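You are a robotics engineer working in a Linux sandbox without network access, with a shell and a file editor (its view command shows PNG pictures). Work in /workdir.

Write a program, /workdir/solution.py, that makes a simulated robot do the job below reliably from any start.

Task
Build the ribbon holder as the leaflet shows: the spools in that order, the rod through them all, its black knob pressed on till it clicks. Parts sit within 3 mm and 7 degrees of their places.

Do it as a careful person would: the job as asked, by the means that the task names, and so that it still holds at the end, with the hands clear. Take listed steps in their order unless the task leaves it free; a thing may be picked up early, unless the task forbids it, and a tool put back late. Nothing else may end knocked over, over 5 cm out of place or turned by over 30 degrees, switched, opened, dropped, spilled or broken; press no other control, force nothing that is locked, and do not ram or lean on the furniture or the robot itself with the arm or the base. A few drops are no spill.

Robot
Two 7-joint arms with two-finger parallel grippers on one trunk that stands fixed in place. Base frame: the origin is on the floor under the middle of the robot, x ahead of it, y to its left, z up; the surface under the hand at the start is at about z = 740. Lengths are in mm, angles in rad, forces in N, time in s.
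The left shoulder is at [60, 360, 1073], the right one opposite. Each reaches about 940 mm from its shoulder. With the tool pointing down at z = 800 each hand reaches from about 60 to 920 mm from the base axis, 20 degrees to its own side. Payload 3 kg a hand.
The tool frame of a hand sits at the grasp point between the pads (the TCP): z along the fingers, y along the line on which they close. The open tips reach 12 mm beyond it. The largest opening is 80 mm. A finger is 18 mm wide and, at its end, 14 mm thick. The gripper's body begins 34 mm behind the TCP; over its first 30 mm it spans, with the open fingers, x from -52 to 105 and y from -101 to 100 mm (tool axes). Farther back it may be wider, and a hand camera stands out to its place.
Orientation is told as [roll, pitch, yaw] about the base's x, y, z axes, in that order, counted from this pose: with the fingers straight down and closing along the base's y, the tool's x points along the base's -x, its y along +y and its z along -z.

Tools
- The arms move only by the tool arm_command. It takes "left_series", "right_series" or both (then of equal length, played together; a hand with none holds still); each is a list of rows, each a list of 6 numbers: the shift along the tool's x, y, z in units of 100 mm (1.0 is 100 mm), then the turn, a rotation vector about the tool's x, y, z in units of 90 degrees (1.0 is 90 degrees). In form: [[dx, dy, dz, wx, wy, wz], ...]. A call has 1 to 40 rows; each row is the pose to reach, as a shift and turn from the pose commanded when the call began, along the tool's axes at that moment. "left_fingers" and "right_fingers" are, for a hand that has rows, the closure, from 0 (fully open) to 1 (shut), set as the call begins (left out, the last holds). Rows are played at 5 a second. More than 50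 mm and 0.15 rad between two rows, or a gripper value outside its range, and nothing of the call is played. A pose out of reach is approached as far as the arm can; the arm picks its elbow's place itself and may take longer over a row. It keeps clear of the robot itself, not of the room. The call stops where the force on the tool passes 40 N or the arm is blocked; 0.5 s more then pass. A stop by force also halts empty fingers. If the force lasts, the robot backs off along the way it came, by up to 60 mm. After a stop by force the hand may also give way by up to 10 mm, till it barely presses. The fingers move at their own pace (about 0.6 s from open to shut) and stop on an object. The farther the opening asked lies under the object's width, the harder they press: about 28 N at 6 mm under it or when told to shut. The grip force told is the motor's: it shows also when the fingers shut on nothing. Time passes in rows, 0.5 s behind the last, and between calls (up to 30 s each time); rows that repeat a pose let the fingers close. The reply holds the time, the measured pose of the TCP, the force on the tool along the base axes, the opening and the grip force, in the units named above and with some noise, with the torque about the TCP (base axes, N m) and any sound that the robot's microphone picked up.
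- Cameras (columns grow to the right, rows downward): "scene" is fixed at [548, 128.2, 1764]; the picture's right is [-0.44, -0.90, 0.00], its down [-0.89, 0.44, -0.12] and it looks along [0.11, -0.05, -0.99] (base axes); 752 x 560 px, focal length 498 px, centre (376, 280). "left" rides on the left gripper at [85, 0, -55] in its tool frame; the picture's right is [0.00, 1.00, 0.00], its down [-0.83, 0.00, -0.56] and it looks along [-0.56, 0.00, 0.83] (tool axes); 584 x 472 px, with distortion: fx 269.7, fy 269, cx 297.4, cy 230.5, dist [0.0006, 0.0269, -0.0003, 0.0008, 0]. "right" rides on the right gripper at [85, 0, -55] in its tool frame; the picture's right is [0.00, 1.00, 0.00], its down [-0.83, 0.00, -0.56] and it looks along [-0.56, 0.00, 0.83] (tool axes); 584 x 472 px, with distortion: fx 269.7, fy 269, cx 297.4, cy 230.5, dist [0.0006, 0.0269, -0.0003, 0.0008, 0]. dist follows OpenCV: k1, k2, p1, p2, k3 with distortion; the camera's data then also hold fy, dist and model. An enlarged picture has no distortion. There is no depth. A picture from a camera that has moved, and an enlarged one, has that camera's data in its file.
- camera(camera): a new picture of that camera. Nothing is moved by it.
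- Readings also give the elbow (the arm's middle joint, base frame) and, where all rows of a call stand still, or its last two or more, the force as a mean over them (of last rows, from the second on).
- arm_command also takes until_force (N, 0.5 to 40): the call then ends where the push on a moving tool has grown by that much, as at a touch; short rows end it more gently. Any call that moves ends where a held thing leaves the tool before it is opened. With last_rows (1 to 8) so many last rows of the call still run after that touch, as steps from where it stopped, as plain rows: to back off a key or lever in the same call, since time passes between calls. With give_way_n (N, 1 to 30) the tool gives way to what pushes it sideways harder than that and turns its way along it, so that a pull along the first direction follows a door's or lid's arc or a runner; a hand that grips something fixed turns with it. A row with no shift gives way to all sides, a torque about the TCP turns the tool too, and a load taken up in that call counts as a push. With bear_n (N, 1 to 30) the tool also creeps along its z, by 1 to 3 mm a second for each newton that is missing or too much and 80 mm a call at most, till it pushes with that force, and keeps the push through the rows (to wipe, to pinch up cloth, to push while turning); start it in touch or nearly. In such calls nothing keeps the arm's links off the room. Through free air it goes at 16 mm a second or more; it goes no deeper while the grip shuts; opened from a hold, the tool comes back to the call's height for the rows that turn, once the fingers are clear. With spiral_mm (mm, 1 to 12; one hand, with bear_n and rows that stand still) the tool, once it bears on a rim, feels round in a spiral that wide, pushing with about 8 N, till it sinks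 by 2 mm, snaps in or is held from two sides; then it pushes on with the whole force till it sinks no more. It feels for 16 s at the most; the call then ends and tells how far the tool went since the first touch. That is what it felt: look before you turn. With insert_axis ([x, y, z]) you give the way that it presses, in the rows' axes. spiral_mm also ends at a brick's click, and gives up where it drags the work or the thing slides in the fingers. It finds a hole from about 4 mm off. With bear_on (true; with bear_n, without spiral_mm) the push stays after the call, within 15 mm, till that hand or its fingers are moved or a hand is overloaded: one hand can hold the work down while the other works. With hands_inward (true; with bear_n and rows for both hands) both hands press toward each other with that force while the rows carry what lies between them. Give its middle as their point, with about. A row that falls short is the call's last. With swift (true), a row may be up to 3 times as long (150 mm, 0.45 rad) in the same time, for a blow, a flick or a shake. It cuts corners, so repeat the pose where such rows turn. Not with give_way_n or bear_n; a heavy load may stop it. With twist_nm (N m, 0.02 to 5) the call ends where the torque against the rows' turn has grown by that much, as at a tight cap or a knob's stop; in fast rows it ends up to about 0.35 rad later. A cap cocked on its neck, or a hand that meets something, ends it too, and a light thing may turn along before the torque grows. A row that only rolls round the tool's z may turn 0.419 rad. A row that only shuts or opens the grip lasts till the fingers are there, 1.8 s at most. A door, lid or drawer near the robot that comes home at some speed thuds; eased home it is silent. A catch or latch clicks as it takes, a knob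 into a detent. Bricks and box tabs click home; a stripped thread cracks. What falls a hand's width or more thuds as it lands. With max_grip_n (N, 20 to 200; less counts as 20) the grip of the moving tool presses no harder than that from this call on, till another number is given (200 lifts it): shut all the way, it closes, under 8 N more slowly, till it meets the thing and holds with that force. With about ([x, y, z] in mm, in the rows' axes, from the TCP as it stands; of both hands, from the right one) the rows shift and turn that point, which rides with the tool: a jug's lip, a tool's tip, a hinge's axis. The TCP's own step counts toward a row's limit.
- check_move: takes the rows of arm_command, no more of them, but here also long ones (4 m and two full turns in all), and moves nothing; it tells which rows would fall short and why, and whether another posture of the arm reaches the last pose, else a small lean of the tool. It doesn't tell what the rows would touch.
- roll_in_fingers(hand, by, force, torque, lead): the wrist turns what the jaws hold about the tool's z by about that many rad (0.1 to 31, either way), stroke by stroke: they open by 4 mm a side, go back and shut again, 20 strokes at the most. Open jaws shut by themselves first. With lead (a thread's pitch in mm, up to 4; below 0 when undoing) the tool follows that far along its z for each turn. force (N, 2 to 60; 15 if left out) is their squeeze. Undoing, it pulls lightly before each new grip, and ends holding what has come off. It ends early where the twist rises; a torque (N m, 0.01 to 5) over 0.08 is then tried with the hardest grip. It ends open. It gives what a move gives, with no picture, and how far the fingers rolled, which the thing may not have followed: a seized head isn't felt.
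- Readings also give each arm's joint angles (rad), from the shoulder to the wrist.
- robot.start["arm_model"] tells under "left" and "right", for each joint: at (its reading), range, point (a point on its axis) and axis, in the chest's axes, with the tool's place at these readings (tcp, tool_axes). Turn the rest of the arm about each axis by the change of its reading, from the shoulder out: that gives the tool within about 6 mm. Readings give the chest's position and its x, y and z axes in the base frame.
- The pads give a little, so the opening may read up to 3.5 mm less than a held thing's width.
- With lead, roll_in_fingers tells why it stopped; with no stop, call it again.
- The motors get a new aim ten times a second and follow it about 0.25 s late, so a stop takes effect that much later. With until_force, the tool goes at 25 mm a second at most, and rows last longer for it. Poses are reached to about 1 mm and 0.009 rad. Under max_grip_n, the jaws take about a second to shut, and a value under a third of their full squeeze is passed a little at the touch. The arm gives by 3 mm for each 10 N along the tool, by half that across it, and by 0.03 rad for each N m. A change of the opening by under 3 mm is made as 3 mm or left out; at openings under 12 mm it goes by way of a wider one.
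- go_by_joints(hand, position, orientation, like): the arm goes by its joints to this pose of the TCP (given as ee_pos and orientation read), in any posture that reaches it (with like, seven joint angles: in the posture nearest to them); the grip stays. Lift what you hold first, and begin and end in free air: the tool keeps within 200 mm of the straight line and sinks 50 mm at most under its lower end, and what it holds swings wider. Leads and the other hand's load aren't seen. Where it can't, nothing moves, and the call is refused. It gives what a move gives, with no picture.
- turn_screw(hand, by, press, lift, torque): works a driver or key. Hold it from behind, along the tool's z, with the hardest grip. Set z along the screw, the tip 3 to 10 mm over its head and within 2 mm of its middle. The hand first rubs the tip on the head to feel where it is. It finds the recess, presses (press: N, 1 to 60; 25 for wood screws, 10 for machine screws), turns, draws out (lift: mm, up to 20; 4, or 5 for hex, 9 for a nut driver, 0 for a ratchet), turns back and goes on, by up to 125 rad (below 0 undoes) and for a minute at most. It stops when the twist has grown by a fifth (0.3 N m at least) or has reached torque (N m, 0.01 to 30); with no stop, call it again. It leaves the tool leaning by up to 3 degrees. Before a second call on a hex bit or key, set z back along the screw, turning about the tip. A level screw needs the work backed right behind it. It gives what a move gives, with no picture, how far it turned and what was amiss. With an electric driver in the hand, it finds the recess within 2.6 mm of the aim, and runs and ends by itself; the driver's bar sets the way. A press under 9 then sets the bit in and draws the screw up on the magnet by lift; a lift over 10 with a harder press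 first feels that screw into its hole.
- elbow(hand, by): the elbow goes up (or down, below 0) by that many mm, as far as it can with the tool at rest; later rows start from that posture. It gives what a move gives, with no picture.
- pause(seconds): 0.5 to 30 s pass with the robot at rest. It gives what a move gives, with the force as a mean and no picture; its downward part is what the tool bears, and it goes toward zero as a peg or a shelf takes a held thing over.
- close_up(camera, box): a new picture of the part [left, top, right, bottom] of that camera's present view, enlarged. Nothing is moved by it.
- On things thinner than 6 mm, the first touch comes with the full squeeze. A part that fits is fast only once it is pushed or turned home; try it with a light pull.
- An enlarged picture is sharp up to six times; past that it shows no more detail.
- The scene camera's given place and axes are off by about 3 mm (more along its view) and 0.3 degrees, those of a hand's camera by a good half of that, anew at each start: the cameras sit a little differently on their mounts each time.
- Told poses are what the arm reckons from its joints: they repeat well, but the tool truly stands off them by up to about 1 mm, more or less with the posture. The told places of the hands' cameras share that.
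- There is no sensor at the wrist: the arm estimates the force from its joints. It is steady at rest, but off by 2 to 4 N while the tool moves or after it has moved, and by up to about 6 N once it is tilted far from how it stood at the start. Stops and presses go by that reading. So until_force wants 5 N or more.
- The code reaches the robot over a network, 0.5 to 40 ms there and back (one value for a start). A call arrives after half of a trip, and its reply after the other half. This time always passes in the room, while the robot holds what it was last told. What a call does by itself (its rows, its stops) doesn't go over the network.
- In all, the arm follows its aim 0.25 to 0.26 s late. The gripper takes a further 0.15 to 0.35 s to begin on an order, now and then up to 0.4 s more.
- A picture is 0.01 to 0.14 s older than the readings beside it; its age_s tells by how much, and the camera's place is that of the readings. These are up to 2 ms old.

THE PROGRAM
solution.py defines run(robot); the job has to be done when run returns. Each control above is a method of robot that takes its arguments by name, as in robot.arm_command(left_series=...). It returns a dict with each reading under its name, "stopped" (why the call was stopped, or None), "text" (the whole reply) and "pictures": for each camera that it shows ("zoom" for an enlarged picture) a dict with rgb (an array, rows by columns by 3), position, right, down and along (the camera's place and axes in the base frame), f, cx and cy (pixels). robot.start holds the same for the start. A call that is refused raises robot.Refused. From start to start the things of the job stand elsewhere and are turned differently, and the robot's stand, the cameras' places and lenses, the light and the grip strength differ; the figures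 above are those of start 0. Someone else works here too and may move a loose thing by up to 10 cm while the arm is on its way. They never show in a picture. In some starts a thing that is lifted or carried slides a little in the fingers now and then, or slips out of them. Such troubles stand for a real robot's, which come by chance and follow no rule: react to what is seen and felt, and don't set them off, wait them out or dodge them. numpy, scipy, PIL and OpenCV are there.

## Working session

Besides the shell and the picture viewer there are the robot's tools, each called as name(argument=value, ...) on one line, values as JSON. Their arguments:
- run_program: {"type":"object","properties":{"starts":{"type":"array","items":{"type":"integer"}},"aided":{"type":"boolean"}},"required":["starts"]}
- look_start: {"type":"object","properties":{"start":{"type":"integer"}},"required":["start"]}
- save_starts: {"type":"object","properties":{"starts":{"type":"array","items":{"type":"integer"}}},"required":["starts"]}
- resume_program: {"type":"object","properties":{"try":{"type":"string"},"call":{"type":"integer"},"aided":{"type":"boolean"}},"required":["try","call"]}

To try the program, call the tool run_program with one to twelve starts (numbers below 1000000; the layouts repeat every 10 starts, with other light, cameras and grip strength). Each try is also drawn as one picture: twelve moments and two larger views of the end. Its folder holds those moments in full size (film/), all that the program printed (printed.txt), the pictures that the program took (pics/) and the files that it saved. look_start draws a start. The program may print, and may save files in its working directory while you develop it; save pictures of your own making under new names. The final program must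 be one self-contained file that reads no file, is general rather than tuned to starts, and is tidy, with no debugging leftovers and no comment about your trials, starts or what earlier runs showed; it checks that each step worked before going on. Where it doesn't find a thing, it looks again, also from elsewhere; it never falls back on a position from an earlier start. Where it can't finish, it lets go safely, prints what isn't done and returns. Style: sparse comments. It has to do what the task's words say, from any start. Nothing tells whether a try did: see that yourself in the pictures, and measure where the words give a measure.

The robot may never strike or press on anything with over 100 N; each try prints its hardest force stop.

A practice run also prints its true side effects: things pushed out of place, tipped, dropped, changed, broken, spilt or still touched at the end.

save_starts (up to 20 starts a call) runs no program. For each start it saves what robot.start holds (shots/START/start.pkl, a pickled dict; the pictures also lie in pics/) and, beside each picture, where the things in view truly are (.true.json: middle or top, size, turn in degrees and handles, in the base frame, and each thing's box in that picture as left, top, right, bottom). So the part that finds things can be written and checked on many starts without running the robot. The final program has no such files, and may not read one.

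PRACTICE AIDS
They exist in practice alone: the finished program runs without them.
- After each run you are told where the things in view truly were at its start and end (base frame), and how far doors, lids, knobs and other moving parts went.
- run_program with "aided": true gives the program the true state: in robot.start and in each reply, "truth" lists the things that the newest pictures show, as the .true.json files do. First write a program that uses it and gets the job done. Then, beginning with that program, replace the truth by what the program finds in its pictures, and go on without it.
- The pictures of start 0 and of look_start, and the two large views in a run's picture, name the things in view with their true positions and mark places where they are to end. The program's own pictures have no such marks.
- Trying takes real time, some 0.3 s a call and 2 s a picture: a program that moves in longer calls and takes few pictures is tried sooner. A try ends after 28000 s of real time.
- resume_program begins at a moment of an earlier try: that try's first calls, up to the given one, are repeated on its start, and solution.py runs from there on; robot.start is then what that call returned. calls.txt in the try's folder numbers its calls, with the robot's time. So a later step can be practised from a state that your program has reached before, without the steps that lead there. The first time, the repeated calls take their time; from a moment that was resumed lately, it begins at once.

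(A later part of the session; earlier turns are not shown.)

```bash
cd /workdir && cat dev/src/10_geometry.py dev/src/20_vision.py
```

```text
"""Builds the ribbon holder: base, end panels, spools, rod, knob and top rail."""
from contextlib import suppress

import cv2
import numpy as np
from scipy import ndimage, optimize
from scipy.spatial.transform import Rotation

TABLE = 740.0
X, Y, Z = np.eye(3)
DOWN = np.diag([-1.0, 1.0, -1.0])


class Trouble(Exception):
    """A step did not work and may be tried anew."""


class OutOfReach(Trouble):
    """An arm fell short without touching anything."""


class NoGrip(Trouble):
    """A part cannot be taken as it lies."""


def attempt(action, *arguments):
    try:
        action(*arguments)
    except Exception as why:
        print(f"{type(why).__name__}: {why}")
        return False
    return True


# ---------------------------------------------------------------- poses

def norm(v):
    return np.linalg.norm(v, axis=-1)


def unit(v):
    v = np.asarray(v, float)
    return v / np.maximum(norm(v), 1e-9)[..., None]


def shift(x=0.0, y=0.0, z=0.0):
    T = np.eye(4)
    T[:3, 3] = x, y, z
    return T


def turn(axis, degrees):
    T = np.eye(4)
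    T[:3, :3] = Rotation.from_rotvec(np.radians(degrees) * np.asarray(axis, float)).as_matrix()
    return T


def pose(position, axes):
    T = shift(*position)
    T[:3, :3] = axes[:3, :3]
    return T


def inv(T):
    return np.linalg.inv(T)


def apply(T, points):
    return np.asarray(points, float) @ np.swapaxes(T[..., :3, :3], -1, -2) + (
        T[..., None, :3, 3] if T.ndim > 2 else T[:3, 3])


def rotvec(R):
    return Rotation.from_matrix(R[..., :3, :3]).as_rotvec()


def angle(a, b):
    return np.degrees(np.arccos(np.clip(np.sum(unit(a) * unit(b), -1), -1, 1)))


def heading(v):
    return np.degrees(np.arctan2(v[..., 1], v[..., 0]))


def wrap(degrees):
    return (degrees + 180) % 360 - 180


def between(a, b, t):
    return pose(a[:3, 3] + t * (b[:3, 3] - a[:3, 3]), turn(rotvec(b @ inv(a)), np.degrees(t)) @ a)


def gap(a, b):
    """Distance and angle between two poses."""
    return norm(a[:3, 3] - b[:3, 3]), np.degrees(norm(rotvec(a @ inv(b))))


def tool(yaw=0.0, tilt=0.0):
    """Fingers down, then tilted about the closing line; above 0 the camera's side goes up."""
    return turn(Z, yaw) @ pose((0, 0, 0), DOWN) @ turn(Y, tilt)


def aligned(T, own, to):
    """T turned about its origin the shortest way, so that its direction `own` becomes `to`."""
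    v = T[:3, :3] @ own
    return pose(T[:3, 3], turn(unit(np.cross(v, to)), angle(v, to)) @ T)


# ---------------------------------------------------------------- shapes

class Shape:
    """Boxes and drums (about z), with the edges that a camera sees on them."""

    def __init__(self, *colours):
        self.colours = colours
        self.boxes, self.drums, self.rims, self.sides = [], [], [], []
        self.points, self.tangents = np.zeros((0, 3)), np.zeros((0, 3))

    def line(self, a, b):
        a, b = np.array(a, float), np.array(b, float)
        n = max(2, int(norm(b - a) / 3))
        t = (np.arange(n)[:, None] + 1) / (n + 1)
        self.points = np.vstack([self.points, a + t * (b - a)])
        self.tangents = np.vstack([self.tangents, np.tile(unit(b - a), (n, 1))])
        return self

    def frame(self, x, half_x, half_y, z):
        c = [(x + i * half_x, j * half_y, z) for i, j in ((1, 1), (-1, 1), (-1, -1), (1, -1))]
        for k in range(4):
            self.line(c[k - 1], c[k])
        return self

    def solid(self, lo, hi):
        self.boxes.append((np.array(lo, float), np.array(hi, float)))
        return self

    def box(self, x, half_x, half_y, half_z):
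        self.solid((x - half_x, -half_y, -half_z), (x + half_x, half_y, half_z))
        half_x, half_y, half_z = half_x - BEVEL, half_y - BEVEL, half_z - BEVEL
        for i in (-1, 1):
            self.frame(x, half_x, half_y, i * half_z)
            for j in (-1, 1):
                self.line((x + i * half_x, j * half_y, -half_z), (x + i * half_x, j * half_y, half_z))
        return self

    def mortise(self, x, half_x, half_y, z, chamfer):
        self.frame(x, half_x + chamfer, half_y + chamfer, z)
        return self.frame(x, half_x, half_y, z - np.sign(z) * chamfer)

    def ring(self, x, radius, z):
        a = np.linspace(0, 2 * np.pi, int(3 * radius) + 6, endpoint=False)
        out = np.stack([np.cos(a), np.sin(a), 0 * a], -1)
        self.points = np.vstack([self.points, out * radius + (x, 0, z)])
        self.tangents = np.vstack([self.tangents, np.cross(Z, out)])
        return self

    def drum(self, radius, z0, z1, round0=0.0, round1=0.0):
        self.drums.append((radius, z0 + round0 * (round0 > 1), z1 - round1 * (round1 > 1)))
        self.sides.append((radius, z0 + round0, z1 - round1))
        for z, fillet, way in ((z0, round0, -1), (z1, round1, 1)):
            if fillet:
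                self.rims.append((radius - fillet, z - way * fillet, fillet, way))
            for a in np.radians((25, 55, 90) if fillet > 1 else ()):
                ends = sorted(((z0 + z1) / 2, z - way * fillet * (1 - np.sin(a))))
                self.drums.append((radius - fillet * (1 - np.cos(a)), *ends))
        return self

    def hulls(self):
        """The corners of each convex piece."""
        a = np.linspace(0, 2 * np.pi, 16, endpoint=False)
        out = [np.array([(x, y, z) for x in (lo[0], hi[0]) for y in (lo[1], hi[1]) for z in (lo[2], hi[2])])
               for lo, hi in self.boxes]
        return out + [np.vstack([np.stack([r * np.cos(a), r * np.sin(a), 0 * a + z], -1) for z in ends])
                      for r, *ends in self.drums]

    def corners(self):
        return np.vstack(self.hulls())

    def middle(self):
        return (self.corners().min(0) + self.corners().max(0)) / 2

    def hit(self, eye, rays):
        """How far each unit ray runs before it meets the shape."""
        best = np.full(len(rays), np.inf)
        rays = np.where(np.abs(rays) < 1e-9, 1e-9, rays)
        spans = []
        for lo, hi in self.boxes:
            a, b = (lo - eye) / rays, (hi - eye) / rays
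            spans.append((np.minimum(a, b).max(1), np.maximum(a, b).min(1)))
        for radius, z0, z1 in self.drums:
            flat = np.sum(rays[:, :2] ** 2, 1)
            middle = -(rays[:, :2] @ eye[..., :2].T if eye.ndim == 1 else np.sum(rays * eye * (X + Y), 1)) / flat
            square = middle ** 2 - (np.sum(eye[..., :2] ** 2, -1) - radius ** 2) / flat
            half = np.where(square > 0, np.sqrt(np.abs(square)), -1)
            a, b = (z0 - eye[..., 2]) / rays[:, 2], (z1 - eye[..., 2]) / rays[:, 2]
            spans.append((np.maximum(middle - half, np.minimum(a, b)), np.minimum(middle + half, np.maximum(a, b))))
        for enter, leave in spans:
            best = np.where((enter < leave) & (enter > 0), np.minimum(best, enter), best)
        return best

    def contour(self, eye):
        """Edge points seen from `eye`, their normals, and which of them lie on the outline."""
        P = [self.points]
        N = [unit(np.cross(self.tangents, self.points - eye))]
        for radius, z, fillet, way in self.rims:
            a = np.linspace(0, 2 * np.pi, int(3 * radius) + 14, endpoint=False)
            out = np.stack([np.cos(a), np.sin(a), 0 * a], -1)
            p = out * radius + z * Z
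            n = unit(np.cross(np.cross(Z, out), p - eye))
            n *= np.sign(np.sum(n * out, 1) + 1e-9)[:, None]
            keep = (n[:, 2] * way > 0) | (fillet < 1)
            P.append((p + fillet * np.where((n[:, 2] * way > 0)[:, None], n, (out + way * Z) * 0.7))[keep])
            N.append(n[keep])
        for radius, z0, z1 in self.sides:
            if norm(eye[:2]) > radius:
                z = np.linspace(z0, z1, int((z1 - z0) / 2.5) + 3)[1:-1, None]
                for s in (-1, 1):
                    a = np.arctan2(eye[1], eye[0]) + s * np.arccos(radius / norm(eye[:2]))
                    out = np.array([np.cos(a), np.sin(a), 0])
                    P.append(out * radius + z * Z)
                    N.append(np.tile(out, (len(z), 1)))
        P, N = np.vstack(P), np.vstack(N)
        seen = self.hit(eye, unit(P - eye)) > norm(P - eye) - 2.5
        P, N = P[seen], N[seen]
        ahead, behind = (np.isinf(self.hit(eye, unit(P + s * N - eye))) for s in (1.0, -1.0))
        return P, np.where((behind & ~ahead)[:, None], -N, N), ahead ^ behind


BEVEL = 0.1
PITCH, SLOT, AXIS = 29.0, 83.5, 27.0
SPOOL_COLOURS = ("red", "yellow", "green", "blue", "pink")


def make_shapes():
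    base = Shape("wood", "yellow").box(0, 104, 46, 11).line((-100, -32, 11), (100, -32, 11))
    for k in range(-2, 3):
        base.mortise(k * PITCH, 11.5, 18, 11, 1.2)
    panel = Shape("white").box(-7, 39, 24, 6).box(39, 7, 10.2, 6)
    rail = Shape("wood").box(0, 100, 17, 6)
    for s in (-1, 1):
        base.mortise(s * SLOT, 6.1, 24.1, 11, 1.1)
        panel.ring(-18, 5.9, 6 * s).ring(-18, 4.4, 4.5 * s)
        for side in (-6, 6):
            rail.mortise(s * SLOT, 6.4, 10.4, side, 1.5)
    shapes = {"base": base, "panel": panel, "rail": rail,
              "rod": Shape("rod").drum(11, -9, 9, 4.0, 0.6).drum(4, 9, 202, 0, 1.5),
              "knob": Shape("black").drum(11, -10, 10, 0.6, 4.2).ring(0, 11, 2).ring(0, 5.4, -10).ring(0, 4.2, -9),
              "parts board": Shape("board").box(0, 140, 110, 4), "reel board": Shape("board").box(0, 90, 90, 7.5)}
    for colour in SPOOL_COLOURS:
        spool = Shape(colour).drum(25, -11, -9.4, 0.5, 0.5).drum(25, 9.4, 11, 0.5, 0.5).drum(24, -9.4, 9.4)
        for s in (-11, 11):
            spool.ring(0, 13.5, s).ring(0, 8.2, s)
        shapes[colour] = spool
    return shapes


SHAPES = make_shapes()


def hand_shape(opening):
    hand = Shape().solid((-21, -102, -112), (21, 102, -34)).solid((-53, -17, -82), (-27, 17, -44))
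    hand.drums.append((48, -290, -110))
    for s in (-1, 1):
        for x, y0, y1, z0, z1 in ((10, -0.7, 16, -7, 13), (11, 7, 22, -15, -5), (12, 10, 27, -34, -14)):
            y = sorted((s * (opening / 2 + y0), s * (opening / 2 + y1)))
            hand.solid((-x, y[0], z0), (x, y[1], z1))
    return hand


# ---------------------------------------------------------------- seeing

# log(red / green) and log(blue / green) from white, and log(green) from the table's
COLOURS = {"table": (-0.19, -0.13, 0.0), "wood": (0.15, -0.30, 0.33), "board": (0.25, -0.24, -0.23),
           "rod": (0.30, -0.42, -0.1), "white": (0.0, 0.0, 0.58), "black": (0.0, 0.03, -0.8),
           "red": (1.15, 0.0, -0.8), "yellow": (0.19, -1.2, 0.3), "green": (-0.68, -0.64, 0.0),
           "blue": (-0.5, 0.64, -0.35), "pink": (0.63, 0.32, -0.1)}


def log_colour(rgb):
    L = np.log(np.asarray(rgb, np.float32) + 4)
    return np.stack([L[..., 0] - L[..., 1], L[..., 2] - L[..., 1], L[..., 1]], -1)


def white_of(rgb):
    """A camera's colour cast and brightness, from the green table in its picture."""
    F = log_colour(cv2.GaussianBlur(rgb, (0, 0), 1.5)).reshape(-1, 3)
    green = (np.abs(F[:, 0] + F[:, 1] + 0.36) < 0.15) & (np.abs(F[:, 0] - F[:, 1]) < 0.5) & (F[:, 2] > 3.7)
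    if green.mean() < 0.01:
        raise Trouble("the table is not in view")
    return np.median(F[green], 0) - np.float32(COLOURS["table"])


def misfit(F, name, by_brightness=False):
    """Squared distance of colours from a named one, in spreads."""
    a, b, light = COLOURS[name]
    size = np.hypot(a, b)
    along = np.array([a, b]) / size if size > 0.1 else np.array([1.0, 0.0])
    da, db = F[..., 0] - a, F[..., 1] - b
    far = ((da * along[0] + db * along[1]) / (0.06 + 0.27 * size)) ** 2
    far += ((db * along[0] - da * along[1]) / (0.06 + 0.12 * size)) ** 2
    dl = F[..., 2] - light
    if name == "black":
        return far * 0.4 + (np.maximum(dl, 0) / 0.35) ** 2
    if by_brightness:
        if name in ("table", "board"):
            dl = np.maximum(dl, dl / 2.5)
        return far + (dl / (0.2 + 0.4 * max(size - 0.4, 0) ** 0.5)) ** 2
    return far + (np.minimum(dl + 1.0, 0) / 0.3) ** 2 * (name == "white")


class View:
    """A picture with its camera's pose and the robot's parts that may hide things in it."""

    def __init__(self, picture, T, white, blockers=()):
        self.rgb = picture["rgb"].astype(np.float32)
        self.f, self.fy = picture["f"], picture.get("fy", picture["f"])
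        self.cx, self.cy, self.dist = picture["cx"], picture["cy"], picture.get("dist")
        self.T, self.white, self.blockers = T, white, list(blockers)
        self.blurred, self.classes = {}, None

    @property
    def eye(self):
        return self.T[:3, 3]

    def project(self, points):
        d = (points - self.eye) @ self.T[:3, :3]
        depth = np.maximum(d[..., 2], 1e-3)
        x, y = np.clip(d[..., 0] / depth, -9, 9), np.clip(d[..., 1] / depth, -9, 9)
        if self.dist is not None:
            k1, k2, p1, p2, k3 = self.dist
            r = np.minimum(x * x + y * y, 3)
            g = 1 + k1 * r + k2 * r * r + k3 * r ** 3
            x, y = x * g + 2 * p1 * x * y + p2 * (r + 2 * x * x), y * g + p1 * (r + 2 * y * y) + 2 * p2 * x * y
        return np.stack([self.cx - 0.5 + self.f * x, self.cy - 0.5 + self.fy * y], -1).astype(np.float32)

    def sees(self, points, others=(), margin=3):
        uv = self.project(points)
        ok = np.all((uv > margin) & (uv < np.array(self.rgb.shape[1::-1]) - 1 - margin), -1)
        for shape, T in self.blockers + list(others):
            local = apply(inv(T), np.vstack([self.eye, points]))
            ok &= shape.hit(local[0], unit(local[1:] - local[0])) > norm(points - self.eye) - 2.5
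        return ok

    def sample(self, points, image=None):
        uv = self.project(points)
        return cv2.remap(self.rgb if image is None else image, uv[..., 0], uv[..., 1], cv2.INTER_LINEAR,
                         borderMode=cv2.BORDER_REPLICATE)

    def smooth(self, pixels):
        key = round(2 * np.log2(max(pixels, 0.7)))
        if key not in self.blurred:
            self.blurred[key] = cv2.GaussianBlur(self.rgb, (0, 0), 2 ** (key / 2))
        return self.blurred[key]

    def colour(self, rgb):
        return log_colour(rgb) - self.white

    def chance(self, *names):
        """For each pixel, how likely it shows one of these colours."""
        if self.classes is None:
            F = self.colour(self.smooth(0.7))
            odds = {name: np.exp(-0.5 * misfit(F, name, True)) for name in COLOURS}
            total = sum(odds.values()) + 0.003
            self.classes = {name: (p / total).astype(np.float32) for name, p in odds.items()}
        return sum(self.classes[name] for name in names)

    def edges(self, shape, T, span, others):
        """For each contour point: the offsets of the strongest picture edges near it, and their weights."""
        P, N, outer = shape.contour(apply(inv(T), self.eye))
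        P, N = apply(T, P), N @ T[:3, :3].T
        keep = self.sees(P, others) & self.sees(P + N, others) & self.sees(P - N, others)
        P, N, outer = P[keep], N[keep], outer[keep]
        if not len(P):
            return P, N, np.zeros((0, 4)), np.zeros((0, 4)), outer, np.zeros(0)
        pixel = float(np.median((P - self.eye) @ self.T[:3, 2])) / self.f
        step = max(0.6 * pixel, span / 24, 0.15)
        side = int(np.ceil(max(3.0 * pixel, 2.5 * step, 0.6) / step))
        count = int(span / step) + side + 2
        s = np.arange(-count, count + 1) * step
        along = unit(np.cross(N, P - self.eye))
        image = self.smooth(step / pixel)
        rgb = sum(self.sample(P[:, None] + N[:, None] * s[:, None] + k * along[:, None], image)
                  for k in (-0.9, -0.45, 0, 0.45, 0.9)) / 5
        slope = norm(rgb[:, 2:] - rgb[:, :-2])
        level = ndimage.uniform_filter1d(norm(rgb), 2 * side + 1, axis=1)[:, 1:-1] + 25
        inner = slice(side, slope.shape[1] - side)
        g, before, after = (np.roll(slope, k, 1)[:, inner] for k in (0, 1, -1))
        offset = s[1:-1][inner] + step * np.clip(0.5 * (before - after) / np.minimum(before + after - 2 * g, -1e-6), -1, 1)
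        contrast = (norm(rgb[:, 2 * side:] - rgb[:, :-2 * side])[:, 1:-1] + g * side) / 2 / level[:, inner]
        F = self.colour(rgb)
        own = np.max([np.exp(-0.5 * misfit(F, name) / 2) for name in shape.colours], 0)[:, 1:-1]
        inside, outside = own[:, :-2 * side], own[:, 2 * side:]
        gate = np.where(outer[:, None], (0.1 + 0.9 * inside) * (1 - 0.5 * outside),
                        0.1 + 0.9 * np.maximum(inside, outside))
        weight = ((g >= before) & (g > after)) * gate * contrast ** 2 / (contrast ** 2 + 0.1 ** 2)
        top = np.argsort(-weight, 1)[:, :4]
        return (P, N, np.take_along_axis(offset, top, 1), np.take_along_axis(weight, top, 1), outer,
                np.full(len(P), pixel))


def fit(pieces, prior, views, spread, others=(), reach=8.0, axes=np.eye(3), start=None):
    """The pose at which the pieces' edges lie on the pictures' edges, and the share of them that does.

    `spread` is the doubt of `prior`: three shifts (mm) and three turns (degrees) along `axes`.
    """
    both = np.kron(np.eye(2), axes)
    stiffness = both @ np.diag(1 / np.r_[spread[:3], np.radians(spread[3:])] ** 2) @ both.T
    T = prior if start is None else start
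    stages = [(s, s / 3) for s in (16, 11, 8, 5.5, 4, 2.7) if s <= reach] + [(2, 0.6), (1.6, 0.4), (1.6, 0.3)]
    for span, blur in stages:
        found = []
        for view in views:
            for k, (shape, local) in enumerate(pieces):
                rest = [(s, T @ m) for j, (s, m) in enumerate(pieces) if j != k]
                found.append(view.edges(shape, T @ local, span, list(others) + rest))
        P, N, offset, weight, outer, pixel = (np.concatenate(v) for v in zip(*found))
        if len(P) < 8:
            return prior, 0.0
        J = np.hstack([N, np.cross(P - T[:3, 3], N)])
        away = np.r_[T[:3, 3] - prior[:3, 3], rotvec(T @ inv(prior))]
        x = np.zeros(6)
        for width in blur * np.array([1.3, 1.15, 1, 1, 0.85, 0.85, 0.7, 0.7]):
            width = np.hypot(width, 0.4 * pixel)
            pull = weight * np.exp(-0.5 * ((offset - (J @ x)[:, None]) / width[:, None]) ** 2)
            total = pull.sum(1)
            trust = total / (total + 0.15) / (width + 0.5) ** 2
            target = (pull * offset).sum(1) / (total + 1e-9)
            x = np.linalg.solve(J.T @ (J * trust[:, None]) + stiffness, J.T @ (trust * target) - stiffness @ away)
        T = pose(T[:3, 3] + x[:3], turn(x[3:], np.degrees(1)) @ T)
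    near = np.abs(offset - (J @ x)[:, None]) < 0.45 + 0.7 * pixel[:, None]
    matched = np.clip((weight * near).max(1) / 0.25, 0, 1)
    share = np.where(outer, 1.0, 0.4)
    return T, float(matched @ share / (share.sum() + 3))


def crispness(view, shape, T, others):
    """How sharply a picture shows a shape's edges just where they should be."""
    _, _, offset, weight, _, pixel = view.edges(shape, T, 1.0, others)
    close = np.exp(-0.5 * (offset / (0.12 + 0.4 * pixel[:, None])) ** 2)
    return float((weight * close).max(1, initial=0).sum() / (len(weight) + 10))


def alone(shape):
    return [(shape, np.eye(4))]


def camera_pose(picture):
    axes = np.column_stack([picture["right"], picture["down"], picture["along"]])
    return pose(picture["position"], Rotation.from_matrix(axes).as_matrix())


MOUNT = pose((85, 0, -55), turn(Y, -34.2) @ turn(Z, 90))


def true_mount(picture, white, opening):
    """Where a hand's camera really sits, from the seams between its pads and fingers."""
    seams = Shape("black")
    for s in (-1, 1):
        for dz in (0.0, 1.0, 2.0):
            seams.line((9, s * (opening / 2 + 9.1), dz - 5), (9, s * (opening / 2 + 9.1), dz + 7))
            seams.line((dz - 8, s * (opening / 2 + 7.6), -5.5), (dz + 7, s * (opening / 2 + 7.6), -5.5))
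    view = View(picture, MOUNT, white)
    spread = np.array([2, 2, 2, 0.15, 0.15, 0.15])
    T, share = max((fit(alone(seams), np.eye(4), [view], spread, reach=4, start=shift(0, y, z))
                    for y in (-2, 0, 2) for z in (-3, 0, 3)), key=lambda f: f[1])
    return inv(T) @ MOUNT, share
```

```bash
cd /workdir && cat dev/src/25_search.py dev/src/45_site.py; cat dev/hooks.py; cat dev/dbg.py; cat dev/lg.sh dev/build.sh dev/resume.sh
```

```text
# ---------------------------------------------------------------- the table from above

CELL = 2.0
PLANE = np.stack(np.meshgrid(np.arange(400, 1240, CELL), np.arange(-880, 800, CELL), [TABLE + 10], indexing="ij"),
                 -1)[:, :, 0]
LYING = turn(Y, -90)
# how a part can rest, and the headings to try for that
RESTS = {"base": [(shift(), range(0, 180, 4))],
         "parts board": [(shift(), range(0, 180, 4))],
         "reel board": [(shift(), range(0, 90, 5))],
         "panel": [(shift(), range(0, 360, 10)), (turn(X, 90), range(0, 360, 10)), (LYING, range(0, 180, 15))],
         "rail": [(shift(), range(0, 180, 4)), (turn(X, 90), range(0, 180, 3))],
         "rod": [(LYING, range(0, 360, 2))],
         "knob": [(shift(), [0]), (LYING, range(0, 360, 30))],
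         **{colour: [(LYING, range(0, 180, 12)), (shift(), [0])] for colour in SPOOL_COLOURS}}


def cells(points):
    index = np.rint((points[..., :2] - PLANE[0, 0, :2]) / CELL).astype(int)
    return np.clip(index[..., 0], 0, PLANE.shape[0] - 1), np.clip(index[..., 1], 0, PLANE.shape[1] - 1)


def disc(radius):
    return cv2.getStructuringElement(cv2.MORPH_ELLIPSE, (2 * int(radius / CELL) + 1,) * 2)


def raised(heights, things):
    """The height map with these (shape, pose) pairs on it."""
    heights = heights.copy()
    for shape, T in things:
        i, j = cells(apply(T, shape.corners()))
        area = np.s_[max(i.min() - 1, 0):i.max() + 2, max(j.min() - 1, 0):j.max() + 2]
        eyes = PLANE[area].reshape(-1, 3) + 500 * Z
        drop = shape.hit(apply(inv(T), eyes), np.tile(-T[2, :3], (len(eyes), 1)))
        heights[area] = np.maximum(heights[area], (eyes[:, 2] - drop).reshape(heights[area].shape))
    return heights


def underside(shape, T):
    """Points on the lower face of a shape."""
    corners = apply(T, shape.corners())
    lo, hi = corners.min(0), corners.max(0)
    eyes = np.stack(np.meshgrid(np.arange(lo[0], hi[0], 3.0), np.arange(lo[1], hi[1], 3.0), [lo[2] - 5]), -1)
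    eyes = eyes.reshape(-1, 3)
    rise = shape.hit(apply(inv(T), eyes), np.tile(T[2, :3], (len(eyes), 1)))
    return np.vstack([corners, eyes[np.isfinite(rise)] + rise[np.isfinite(rise), None] * Z])


def rested(shape, T, heights, lean=0.25):
    """The pose in which a shape comes to rest from T on these heights."""
    P = underside(shape, T)
    middle = apply(T, shape.middle())
    rise = np.column_stack([np.ones(len(P)), P[:, 1] - middle[1], middle[0] - P[:, 0]])
    dz, ax, ay = optimize.linprog([1, 0, 0], -rise, P[:, 2] - heights[cells(P)],
                                  bounds=[(None, None), (-lean, lean), (-lean, lean)]).x
    return shift(*middle + dz * Z) @ turn((ax, ay, 0), np.degrees(1)) @ shift(*-middle) @ T


def silhouette(shape, T, eye, corner=PLANE[0, 0], size=PLANE.shape[:2]):
    """The cells of the plane that a shape covers for this eye."""
    mask = np.zeros(size, np.uint8)
    for hull in shape.hulls():
        P = apply(T, hull)
        P = eye + (P - eye) * ((corner[2] - eye[2]) / np.minimum(P[:, 2:] - eye[2], -1))
        outline = cv2.convexHull(np.rint((P - corner)[:, 1::-1] / CELL * 16).astype(np.int32))
        cv2.fillConvexPoly(mask, outline, 1, shift=4)
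    return mask


def seen_cells(view):
    coarse = PLANE[2::4, 2::4]
    return view.sees(coarse.reshape(-1, 3)).reshape(coarse.shape[:2]).repeat(4, 0).repeat(4, 1)


def guesses(view, kind, heights, allowed):
    """Rough poses of a part, from where its colour fills its outline and stays out of the rim round it."""
    shape = SHAPES[kind]
    evidence = np.clip((view.sample(PLANE, view.chance(*shape.colours)) - 0.3) / 0.3, 0, 1) * allowed
    middle = shape.middle()
    half = int(norm(shape.corners() - middle).max() / CELL) + 8
    least = 0.25 * min(silhouette(shape, shift(800, 0, TABLE) @ rest, np.array([800, 0, 2000])).sum()
                       for rest, _ in RESTS[kind])
    blobs = ndimage.label(cv2.dilate((evidence > 0.5).astype(np.uint8), disc(4)))[0]
    padded = np.pad(evidence, 2 * half)
    found = []
    for k, area in enumerate(ndimage.find_objects(blobs)):
        if evidence[area][blobs[area] == k + 1].sum() < least:
            continue
        centre = PLANE[area].mean((0, 1))
        crop = padded[area[0].start + half:area[0].stop + 3 * half, area[1].start + half:area[1].stop + 3 * half]
        for rest, headings in RESTS[kind]:
            for yaw in headings:
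                T = shift(*centre) @ turn(Z, yaw) @ rest @ shift(*-middle)
                T[2, 3] += min(np.median(heights[area]), TABLE + 22) - apply(T, shape.corners())[:, 2].min()
                mask = silhouette(shape, T, view.eye, centre - half * CELL * (X + Y), (2 * half + 1,) * 2)
                rim = cv2.dilate(mask, disc(6)) - mask
                pattern = (mask / max(mask.sum(), 1) - 1.2 * rim / max(rim.sum(), 1)).astype(np.float32)
                score = cv2.matchTemplate(crop, pattern, cv2.TM_CCORR)
                at = np.unravel_index(score.argmax(), score.shape)
                found.append((score.max(), shift(*PLANE[area][at] - centre) @ T))
    best = []
    for score, T in sorted(found, key=lambda f: -f[0]):
        if score > 0.2 and len(best) < 6 and not any(gap(T, U)[0] < 15 and gap(T, U)[1] < 25 for _, U in best):
            best.append((score, T))
    return best


def morph(mask, operation, radius):
    return cv2.morphologyEx(mask.astype(np.uint8), operation, disc(radius)) > 0


def large(mask, area):
    blobs, count = ndimage.label(mask)
    return (ndimage.sum(mask, blobs, range(count + 1)) * CELL ** 2 > area)[blobs]


def read_table(view):
    """The cells of the table's top, those that are in sight, and the heights of other people's things."""
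    seen = seen_cells(view)
    F = view.colour(view.sample(PLANE, view.smooth(1.0)))
    bare = morph((misfit(F, "table") < 1.4) & seen, cv2.MORPH_OPEN, 4)
    top = np.zeros_like(bare)
    top[ndimage.find_objects(large(morph(bare, cv2.MORPH_OPEN, 12), 30000).astype(int))[0]] = True
    wooden = view.sample(PLANE, view.chance("wood", "board", "rod")) > 0.5
    other = morph(top & seen & ~bare & ~wooden, cv2.MORPH_OPEN, 4)
    core = morph(large(morph(ndimage.binary_fill_holes(other), cv2.MORPH_OPEN, 34), 9000), cv2.MORPH_CLOSE, 30) & ~bare
    clutter = ndimage.binary_dilation(core, iterations=22, mask=core | other)
    white = view.sample(PLANE, view.chance("white"))
    heights = np.full(top.shape, TABLE, np.float32)
    blobs, count = ndimage.label(clutter)
    for blob in (blobs == k + 1 for k in range(count)):
        heap = np.minimum(20 + CELL * ndimage.distance_transform_edt(blob), 60)
        heights[blob] += 300 if white[blob].mean() > 0.25 else heap[blob]
    return top, seen, heights


# ---------------------------------------------------------------- room on the table

FOLLOWS = 0.75  # the share of the fingertips' turn that a part under them makes


def elbow_room(bench, heights):
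    """For each cell: how far the flat, open surface reaches round it."""
    flat = cv2.dilate(heights, disc(2)) == cv2.erode(heights, disc(2))
    usable = (bench.ground == heights) & (heights < TABLE + 9) & bench.seen & morph(bench.top, cv2.MORPH_ERODE, 20)
    return CELL * ndimage.distance_transform_edt(flat & usable)


def inland(bench):
    """For each cell: how far it is from the table's edge."""
    return CELL * ndimage.distance_transform_edt(np.pad(bench.top, 1))[1:-1, 1:-1]


def sites(bench):
    """Places for the base at which the right hand can work at the rod's end and the left at the knob's."""
    left, right = bench.rig.arms
    poses = np.array([bench.base.T] + [shift(x, y, TABLE + 11) @ turn(Z, yaw) for x in range(600, 780, 10)
                                       for y in range(-300, 310, 10) for yaw in range(-120, -50, 10)])
    outline = footprint(bench.base)
    room = np.where(bench.ground == TABLE, elbow_room(bench, bench.ground), 0)[cells(apply(poses, outline))].min(-1)
    cost = np.maximum(20 - room, 0) / 10 + np.abs(wrap(heading(poses[:, :3, 0]) + 90)) / 30
    cost += np.maximum(150 - inland(bench)[cells(poses[:, :3, 3])], 0) / 30
    cost[0] -= 1
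    poses, cost = poses[room > 7], cost[room > 7]
    for part in bench.parts[1:]:
        if part.T is not None:
            near = clearance(poses, bench.base, part)
            cost += np.where(near < 10, 4 if part in bench.panels + [bench.knob] else 12, np.clip(2 - near / 25, 0, 2))
    space = Space(raised(bench.ground, bench.things(bench.base, *bench.panels, *bench.spools, bench.rod, bench.knob)))
    for arm, T, width in ((left, shift(-108, 0, AXIS + 1) @ tool(180, 60), 22),
                          (left, shift(-130, 0, AXIS + 1) @ tool(180, 60), 22),
                          (left, shift(-106, 0, AXIS + 7) @ tool(180, 45), 16),
                          (left, shift(58, 0, AXIS + 2) @ tool(180, 12), 50),
                          (right, shift(115, 0, AXIS + 3) @ tool(180, -24), 22),
                          (right, shift(220, 0, AXIS + 3) @ tool(180, -24), 22),
                          (right, shift(325, 0, AXIS + 3) @ tool(180, -24), 22)):
        rise, close = space.judge(poses @ T, width, width + RELEASE)
        cost += np.minimum(space.postures(arm, poses @ T)[0], 99) / 2 + close + 2 * rise
    order = np.argsort(cost)
    return poses[order], cost[order]


def clearance(poses, base, part):
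    """How far a part lies from the base, with the base at each of these poses."""
    P = apply(inv(poses) @ part.T, footprint(part))
    return norm(np.maximum(np.abs(P[..., :2]) - base.shape.corners().max(0)[:2], 0)).min(-1)


def spots(bench, part, arms, site, resting):
    """Free places to set a part down, handy for these arms and clear of the base's site."""
    heights = raised(bench.heights(part), [(bench.base.shape, site)])
    room = elbow_room(bench, heights)
    lane = np.abs(apply(inv(site), PLANE.reshape(-1, 3))[:, 1]).reshape(room.shape) < 70
    rest, headings = resting
    radius = np.sort(np.ptp(part.shape.corners(), axis=0))[1] / 2
    reach = reach_of(arms)
    cost = (np.maximum(radius + 60 - room, 0) / 15 + np.maximum(reach - 640, 0) / 40 + 3 * lane
            + norm(PLANE[..., :2] - part.T[:2, 3]) / 400 + np.maximum(170 - inland(bench), 0) / 30)
    cost[(room < radius + 14) | (reach > 800)] = np.inf
    for _ in range(7):
        at = np.unravel_index(cost.argmin(), cost.shape)
        if np.isinf(cost[at]):
            return
        for yaw in range(0, headings[-1] + 1, 30):
            T = shift(*PLANE[at]) @ turn(Z, yaw) @ rest @ shift(*-part.shape.middle())
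            T[2, 3] += heights[at] - apply(T, part.shape.corners())[:, 2].min()
            if room[cells(apply(T, footprint(part)))].min() > 8:
                yield cost[at], T
        cost[norm(PLANE[..., :2] - PLANE[at][:2]) < 55] = np.inf


def awkwardness(bench, part, poses, space):
    """For each pose of a part: how far the arms are from getting their fingers round it."""
    best = np.full(len(poses), np.inf)
    for hold in HOLDS[part.kind][:5:2]:
        tools = (np.array(spins(part.kind, part.T))[::3, None] @ hold.frame @ SWEEP[1::14]).reshape(-1, 4, 4)
        found = inv(part.T) @ tools[(-tools[:, 2, 2] > STEEPEST) & (np.abs(tools[:, 2, 1]) < 0.55)]
        for k, T in enumerate(poses if len(found) else []):
            tools = T @ found
            rise = space.judge(tools, hold.width, hold.opening)[0]
            tools[:, 2, 3] += rise
            stretch = np.min([arm.stretch(tools) + np.maximum(8 - space.headroom(arm, tools), 0)
                              for arm in bench.rig.arms], 0)
            best[k] = min(best[k], np.min(stretch / 3 + 12 * (1 - hold.bearing(inv(T) @ tools)) + rise / 5))
    return best


def fingertip_poses(part, arm, space):
    """Poses with the shut fingertips on top of a part, and their costs."""
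    middle = part.middle()
    away = unit((middle - arm.shoulder) * (X + Y))
    size = np.sort(np.ptp(part.shape.corners(), axis=0))[1] / 2
    poses = np.array([shift(*(middle - away * size * back)[:2], TABLE) @ tool(heading(away) + 180 + yaw, tilt)
                      @ shift(-9, 0, -12) for back in (0, 0.3, 0.6) for tilt in (20, 30, 40, 48) for yaw in (-25, 0, 25)])
    poses[:, 2, 3] += 1.8 - space.above(poses, finger_points(0, 0))[0]
    cost = space.postures(arm, poses)[0] + 5 * space.judge(poses, 0, 0)[0] + 4 * distrust(part, poses)
    return poses, cost + np.repeat([0, 1, 3], 12)


def slides(bench, part):
    """The best stroke that draws a part to a better place: the arm, its path, and where the part will lie."""
    heights, under, middle = bench.heights(part), underside(part.shape, part.T), part.middle()
    space, eroded = Space(heights), ndimage.grey_erosion(heights, 2)
    inside = morph(bench.top, cv2.MORPH_ERODE, 16)

    def stroke(way, spin, t):
        return shift(*middle + t * way) @ turn(Z, t * spin) @ shift(*-middle)

    def free(way, spin):
        swept = cells(np.array([apply(stroke(way, FOLLOWS * spin, t), under) for t in np.linspace(0.1, 1, 10)]))
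        return inside[swept].all() and all(np.all(level[swept] <= np.maximum(under[:, 2] + 3, level[cells(under)]))
                                           for level in (heights, space.wide))

    strokes = [(turn(Z, a)[:3, 0] * length, spin) for length in (25, 50, 80, 120) for a in np.arange(0, 360, 22.5)
               for spin in (0, -30, 30)]
    strokes = [(way, spin) for way, spin in strokes if free(way, spin)]
    results = [stroke(way, FOLLOWS * spin, 1) @ part.T for way, spin in strokes]
    results = np.array([rested(part.shape, T, eroded) if part.shape.boxes else T for T in results])
    costs = awkwardness(bench, part, results, space) + [norm(way) / 60 + abs(spin) / 40 for way, spin in strokes]
    best = (np.inf, None)
    for arm in bench.rig.arms:
        starts, first = fingertip_poses(part, arm, Space(bench.heights()))
        for k in np.argsort(costs)[:25]:
            ends = stroke(*strokes[k], 1) @ starts
            total = costs[k] + (first + space.postures(arm, ends)[0]) / 6 + space.judge(ends, 0, 0)[0]
            total[space.headroom(arm, stroke(*strokes[k], 0.5) @ starts) < 0] = np.inf
            if total.min() < best[0]:
                path = [stroke(*strokes[k], t) @ starts[total.argmin()] for t in (0, 0.5, 1)]
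                best = total.min(), (arm, path, results[k])
    if best[1] is None:
        raise Trouble(f"the {part.name} can be neither taken nor drawn nearer")
    return best[1]


# ================= dev hooks
import pickle as _pk, time as _tm, traceback as _tb, io as _io
np.set_printoptions(precision=1, suppress=True, linewidth=200)
_L = open('log.txt', 'w', buffering=1); _S = {'n': 0, 'k': 0, 'depth': 0, 'b': None, 't0': _tm.time()}
def _log(*a): print('%3d' % _S['n'], ' ' * _S['depth'], *a, file=_L)
def _pp(T): return '%s y%.1f t%.1f' % (T[:3, 3], wrap(heading(T[:3, 1]) - 90), tilt_of(T))
def _d(a, b):
    return '%s %s' % (a[:3, 3] - b[:3, 3], np.degrees(rotvec(a @ inv(b))))
_call = Rig.call
LIMIT = 4200
def _c(self, name, **a):
    if _tm.time() - _S['t0'] > LIMIT: raise KeyboardInterrupt
    r = _call(self, name, **a); _S['n'] += 1
    if r.get('stopped'): 'as was asked' in r['stopped'] or _log('STOP', r['stopped'][:90])
    for l in r['text'].split('\n'):
        if 'heard' in l: _log('SOUND', l)
    if name == 'go_by_joints': _log('SWING')
    return r
Rig.call = _c
def _r(self, path):
    try: reply = self.rig.robot.check_move(**{f"{self.side}_series": self.rows(path)}); _S['n'] += 1
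    except self.rig.robot.Refused as e: _log('check refused', str(e)[:80]); return False
    ok = not any("fall short" in key for key in reply)
    if not ok: _log('noreach', self.side, len(path), (reply['text'] + '(').split('(')[1][:40])
    return ok
Arm.reaches = _r
_fit = fit
def fit(pieces, prior, views, spread, others=(), *a, **k):
    T, share = _fit(pieces, prior, views, spread, others, *a, **k)
    _S['last'] = (pieces, T, share, views[-1], others, prior); _S['fits'] = _S.get('fits', [])[-15:] + [_S['last']]
    return T, share
def _shot(tag):
    pieces, T, share, view, others, prior = _S['last']
    if _S.get('view') is not view:
        _S['view'] = view; _S['im'] = (255 * (view.rgb[..., ::-1] / 255) ** .7).astype(np.uint8).copy()
    im = _S['im']
    for j, (shape, m) in enumerate(pieces):
        P, N, o = shape.contour(apply(inv(T @ m), view.eye)); P = apply(T @ m, P)
        if len(P):
            k = view.sees(P, list(others) + [(s, T @ mm) for i, (s, mm) in enumerate(pieces) if i != j])
            for uv, oo in zip(view.project(P[k]), o[k]):
                cv2.circle(im, (int(uv[0] * 16), int(uv[1] * 16)), 16, (255, 0, 255) if oo else (255, 255, 0), -1, cv2.LINE_AA, 4)
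    cv2.imwrite('f%03d.jpg' % _S['n'], im)
    _log(tag, '%.2f' % share, T[:3, 3], 'moved', _d(T, prior))
def _best(tag, T):
    fs = [f for f in _S['fits'] if f[3] is _S['last'][3] and f[0][0][0] is _S['last'][0][0][0]]
    k = min(range(len(fs)), key=lambda k: gap(fs[k][1], T)[0] + gap(fs[k][1], T)[1])
    _S['last'] = fs[k][:5] + (fs[0][5],); _shot(tag + ('#%d' % k if k else ''))
def _wrap(cls, name, before=None, after=None):
    f = getattr(cls, name)
    def g(self, *a, **k):
        if before: before(self, *a, **k)
        _S['depth'] += bool(before)
        try: r = f(self, *a, **k)
        except Trouble as e:
            if not getattr(e, 'told', 0): _log('TROUBLE in', name, e); e.told = 1
            raise
        finally: _S['depth'] -= bool(before)
        if after: after(self, r, *a, **k)
        return r
    setattr(cls, name, g)
def _nm(a): return ' '.join(getattr(x, 'name', None) or getattr(x, 'side', '') for x in a)
def _state(self, tag):
    b = self.bench
    st = dict(parts=[(p.T, p.built, p.place) for p in b.boards + b.parts], top=b.top, clutter=b.clutter, ground=b.ground, site=self.site, cradles=b.cradles, seen=b.seen,
              arms=[(a.mount, a.white) for a in self.rig.arms], scene=(self.rig.scene_T, self.rig.scene_white),
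              start={k: v for k, v in _S['start'].items() if k != 'truth'})
    import gzip
    if not any(a.load for a in self.rig.arms):
        with gzip.open('st%03d.pkl' % _S['n'], 'wb', compresslevel=1) as f: _pk.dump(st, f)
for _n in ('lay_base', 'lower', 'thread_rod', 'press_knob', 'clear_hands'):
    if hasattr(Builder, _n):
        _wrap(Builder, _n, lambda s, *a, _n=_n, **k: (_log('==', _n, _nm(a), 'wall %d' % (_tm.time() - _S['t0'])), _state(s, _n)))
for _n in ('restage', 'drag', 'search', 'put_away', 'dump', 'shove_aside'):
    _wrap(Handler, _n, lambda s, *a, _n=_n, **k: _log(_n, _nm(a)))
_wrap(Builder, 'gather', lambda s: _log('gather'))
_wrap(Arm, 'touch', None, lambda s, r, *a: _log('touch', s.side, '%.1f' % r))
_wrap(Handler, 'pick', None, lambda s, arm, p, t: _log('picked', p.name, arm.side, 'c%.1f' % arm.load.cost, _pp(arm.load.source @ arm.load.grasp), '->', _pp(arm.load.goal @ arm.load.grasp), 'w%.1f' % arm.opening))
def _ex(s, r, p, view):
    _S['last'] = (alone(p.shape), r[0], r[1], view, s.things(p), p.T); _shot('look ' + p.kind)
_wrap(Bench, 'examine', None, _ex)
_wrap(Arm, 'bear', None, lambda s, r, path, *a, **k: k or _log('stroke', _pp(path[0]), _pp(path[-1]), 'end', _d(s.T, path[-1])))
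_wrap(Rig, 'squeeze', None, lambda s, r, f: _log('squeeze', f, s.left.T[:3, 3], s.right.T[:3, 3], s.left.read('wrist_force'), s.right.read('wrist_force')))
def attempt(action, *arguments):
    try: action(*arguments)
    except Trouble as why:
        if not getattr(why, 'told', 0): _log('TROUBLE', why)
        return False
    except Exception:
        _log('CRASH', _tb.format_exc()[-600:]); print('CRASH'); return False
    return True
_wrap(Handler, 'see_grip', None, lambda s, r, arm, v: _best('grip', arm.T @ inv(arm.load.grasp)))
_wrap(Builder, 'see_base', None, lambda s, r, *a, **k: _best('base', s.bench.base.T))
_wrap(Builder, 'seated', None, lambda s, r, p, *a: _shot('check %s %s' % (p.kind, r)))
_wrap(Bench, 'find', None, lambda s, r, p, *a, **k: _log('find', p.name, r and p.T[:3, 3], r and p.T[:3, 2 if p.shape.drums else 0]))
_wrap(Arm, 'feel', None, lambda s, r, T, *a: _log('feel', s.side, 'hit' if r['stopped'] else 'free', 'short', s.T[:3, 3] - T[:3, 3], 'F', np.array(r[s.side + '_wrist_force'])))
_wrap(Arm, 'worm', lambda s, *a: _S.update(w=s.T), lambda s, r, *a: _log('worm', _d(s.T, _S['w']), 'F', s.read('wrist_force')))
_wrap(Builder, 'prepare', None, lambda s, r: _log('mounts', [_d(a.mount, MOUNT) for a in s.rig.arms]))
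RESUME = None
_run = run
def run(robot):
    _S['start'] = dict(robot.start)
    if RESUME:
        import gzip, base64
        st = _pk.loads(gzip.decompress(base64.b64decode(RESUME[0]))); _S['start'] = st['start']; _S['n'] = RESUME[1]
        init = Rig.__init__
        def ini(self, robot):
            class R: start = st['start']
            init(self, R); self.robot = robot; self.reply.update(robot.start)
        Rig.__init__ = ini
        def prep(self):
            b = self.bench
            for p, (T, built, place) in zip(b.boards + b.parts, st['parts']): p.T, p.built, p.place = T, built, place
            b.top, b.clutter, b.ground, self.site = st['top'], st['clutter'], st['ground'], st['site']
            b.cradles, b.seen = st.get('cradles'), st.get('seen', st['top'].copy())
            for a, (m, w) in zip(self.rig.arms, st['arms']): a.mount, a.white = m, w
            self.rig.scene_T, self.rig.scene_white = st['scene']
            b.base.built = b.base.built or RESUME[1] > 30 and self.site is not None and gap(self.site, b.base.T)[0] < 8
        Builder.prepare = prep
    try: _run(robot)
    except KeyboardInterrupt: print('DEV STOP')
    except Exception:
        _log(_tb.format_exc()[-500:]); print(_tb.format_exc()[-200:])
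    _log('END wall %d' % (_tm.time() - _S['t0']))
import os, glob, json, pickle, sys, time
_src=''.join(open(f).read() for f in sorted(glob.glob('/workdir/dev/src/*.py')))
open('/tmp/_all.py','w').write(_src)
exec(compile(_src,'/tmp/_all.py','exec'))
np.set_printoptions(precision=2,suppress=True,linewidth=160)
def loadpic(p):
    c=json.load(open(p+'.json')); c['rgb']=cv2.imread(p+'.png')[...,::-1].copy(); return c
def runview(run,n):
    d=glob.glob(f'/workdir/runs/{run:03d}_*')[0]
    p=glob.glob(f'{d}/pics/{n:03d}_*.png')[0][:-4]; c=loadpic(p)
    cam='scene' if c['position'][2]>1500 else ('left' if run==5 else 'right')
    return View(c,camera_pose(c),white_of(loadpic(f'{d}/pics/000_{cam}')['rgb']))
def draw(view,items,others=(),scale=1,gamma=.7):
    im=(255*(view.rgb[...,::-1]/255)**gamma).astype(np.uint8); im=cv2.resize(im,None,fx=scale,fy=scale,interpolation=cv2.INTER_CUBIC)
    for shape,T in items:
        P,N,o=shape.contour(apply(inv(T),view.eye)); P=apply(T,P)
        if not len(P): continue
        k=view.sees(P,others)
        for uv,oo in zip((view.project(P[k])+.5)*scale-.5,o[k]):
            cv2.circle(im,(int(uv[0]*16),int(uv[1]*16)),16,(255,0,255) if oo else (255,255,0),-1,cv2.LINE_AA,4)
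    return im
def sheet(ims,cols,path='/tmp/a.png',sc=1):
    ims=[cv2.resize(i,None,fx=sc,fy=sc,interpolation=cv2.INTER_AREA) for i in ims]
    h=max(i.shape[0] for i in ims); w=max(i.shape[1] for i in ims)
    W=np.zeros((h*((len(ims)+cols-1)//cols),w*cols,3),np.uint8)
    for k,i in enumerate(ims): W[k//cols*h:k//cols*h+i.shape[0],k%cols*w:k%cols*w+i.shape[1]]=i
    cv2.imwrite(path,W)
def pp(T): return '%s %s'%(T[:3,3],Rotation.from_matrix(T[:3,:3]).as_euler('xyz',degrees=True))
def truthT(t,kind):
    c=np.array(t['centre'])
    return c
KIND={'ribbon holder base':'base','end panel':'panel','spool rod':'rod','top rail':'rail','rod knob':'knob','holder parts board':'parts board','reel board':'reel board','satin ribbon spool':'spool'}
def shotview(n):
    c=loadpic(f'/workdir/shots/{n}/pics/000_scene'); st=pickle.load(open(f'/workdir/shots/{n}/start.pkl','rb'))
    class R: start=st
    rig=Rig(R)
    return View(c,camera_pose(c),white_of(c['rgb']),rig.left.blockers()+rig.right.blockers()), json.load(open(f'/workdir/shots/{n}/pics/000_scene.true.json'))['things'],rig
class FakeRig(Rig):
    def view(self,arm=None,points=None): return self.v
def shotbench(n):
    v,tr,rig=shotview(n); rig.__class__=FakeRig; rig.v=v
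    b=Bench(rig); b.map_table(v); miss=[p for p in [b.base]+b.boards if not b.find(p,v)]; b.map_boards(); miss+=[p for p in [b.rail,*b.panels,*b.spools,b.rod,b.knob] if not b.find(p,v)]; b.map_cradles(); return b,v,tr,miss
def loadstate(run,n):
    import gzip
    st=pickle.load(gzip.open(rundir(run)+f'/st{n:03d}.pkl'))
    class R: start=st['start']
    rig=Rig(R); b=Bench(rig); B=Builder(rig,b)
    for p,(T,built,place) in zip(b.boards+b.parts,st['parts']): p.T,p.built,p.place=T,built,place
    b.top,b.clutter,b.ground,B.site=st['top'],st['clutter'],st['ground'],st['site']
    b.cradles, b.seen = st.get('cradles'), st.get('seen', st['top'].copy())
    for a,(m,w) in zip(rig.arms,st['arms']): a.mount,a.white=m,w
    rig.scene_T,rig.scene_white=st['scene']
    return B,b,rig
def ft(T): return '%d,%d,%d y%d t%d'%(*T[:3,3],wrap(heading(T[:3,1])-90),tilt_of(T))
def desc(g): return '%s%.1f(%s > %s)'%(g.arm.side[0],g.cost,ft(g.source@g.grasp),ft(g.goal@g.grasp))

def rundir(run):
    a,_,b=str(run).partition('_'); return glob.glob('/workdir/runs/%03d_start%s'%(int(a),b or '*'))[0]
def handview(run,n,rig,cam=None):
    """the picture taken at call n"""
    d=rundir(run); L=open(d+'/calls.txt').read().split('\n')
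    k=sum(l.split()[-1] in('camera','close_up') for l in L[:n] if l); fs=[f for f in sorted(glob.glob(d+'/pics/*.json'),key=lambda f:int(os.path.basename(f).split('_')[0])) if not os.path.basename(f).startswith('000')]
    tot=sum(l.split()[-1] in('camera','close_up') for l in L if l); c=loadpic(fs[k-1-(tot-len(fs))][:-5]); T=camera_pose(c)
    if T[2,3]>1500: return View(c,rig.scene_T,rig.scene_white)
    a=getattr(rig,cam); return View(c,T@inv(MOUNT)@a.mount,a.white)
#!/bin/bash
# lg.sh RUN [from-line] : condensed log
f=$(ls /workdir/runs/$(printf %03d ${1%_*})_start$([[ $1 == *_* ]] && echo ${1#*_} || echo "*")/log.txt)
grep -v "noreach\| base 0.[89]\| base 1.0\|look .* 0.[89]\|free short \[ *-\?0\.[0-9]* *-\?0\.[0-9]* *-\?0\.\|grip 0.[89].*moved \[ *-\?[01]\.[0-9]* *-\?[01]\.[0-9]* *-\?[01]\.\|it sank and" $f | tail -n +${2:-1} | sed 's/  */ /g' | cut -c1-${3:-125}
#!/bin/bash
# build.sh [final | extra.py]
cd /workdir
if [ "$1" = final ]; then cat dev/src/*.py > solution.py; else cat dev/src/*.py dev/hooks.py $1 > solution.py; fi
python3 -m py_compile solution.py && wc -l solution.py
#!/bin/bash
# resume.sh RUN CALL [extra.py] : builds solution.py with the saved state of that call
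cd /workdir
f=$(ls runs/$(printf %03d ${1%_*})_start$([[ $1 == *_* ]] && echo ${1#*_} || echo "*")/st$(printf %03d $2).pkl)
(cat dev/src/*.py dev/hooks.py; echo "RESUME = ('$(base64 -w0 $f)', $2)"; [ -n "$3" ] && cat $3) > solution.py
python3 -m py_compile solution.py && ls -la solution.py
```

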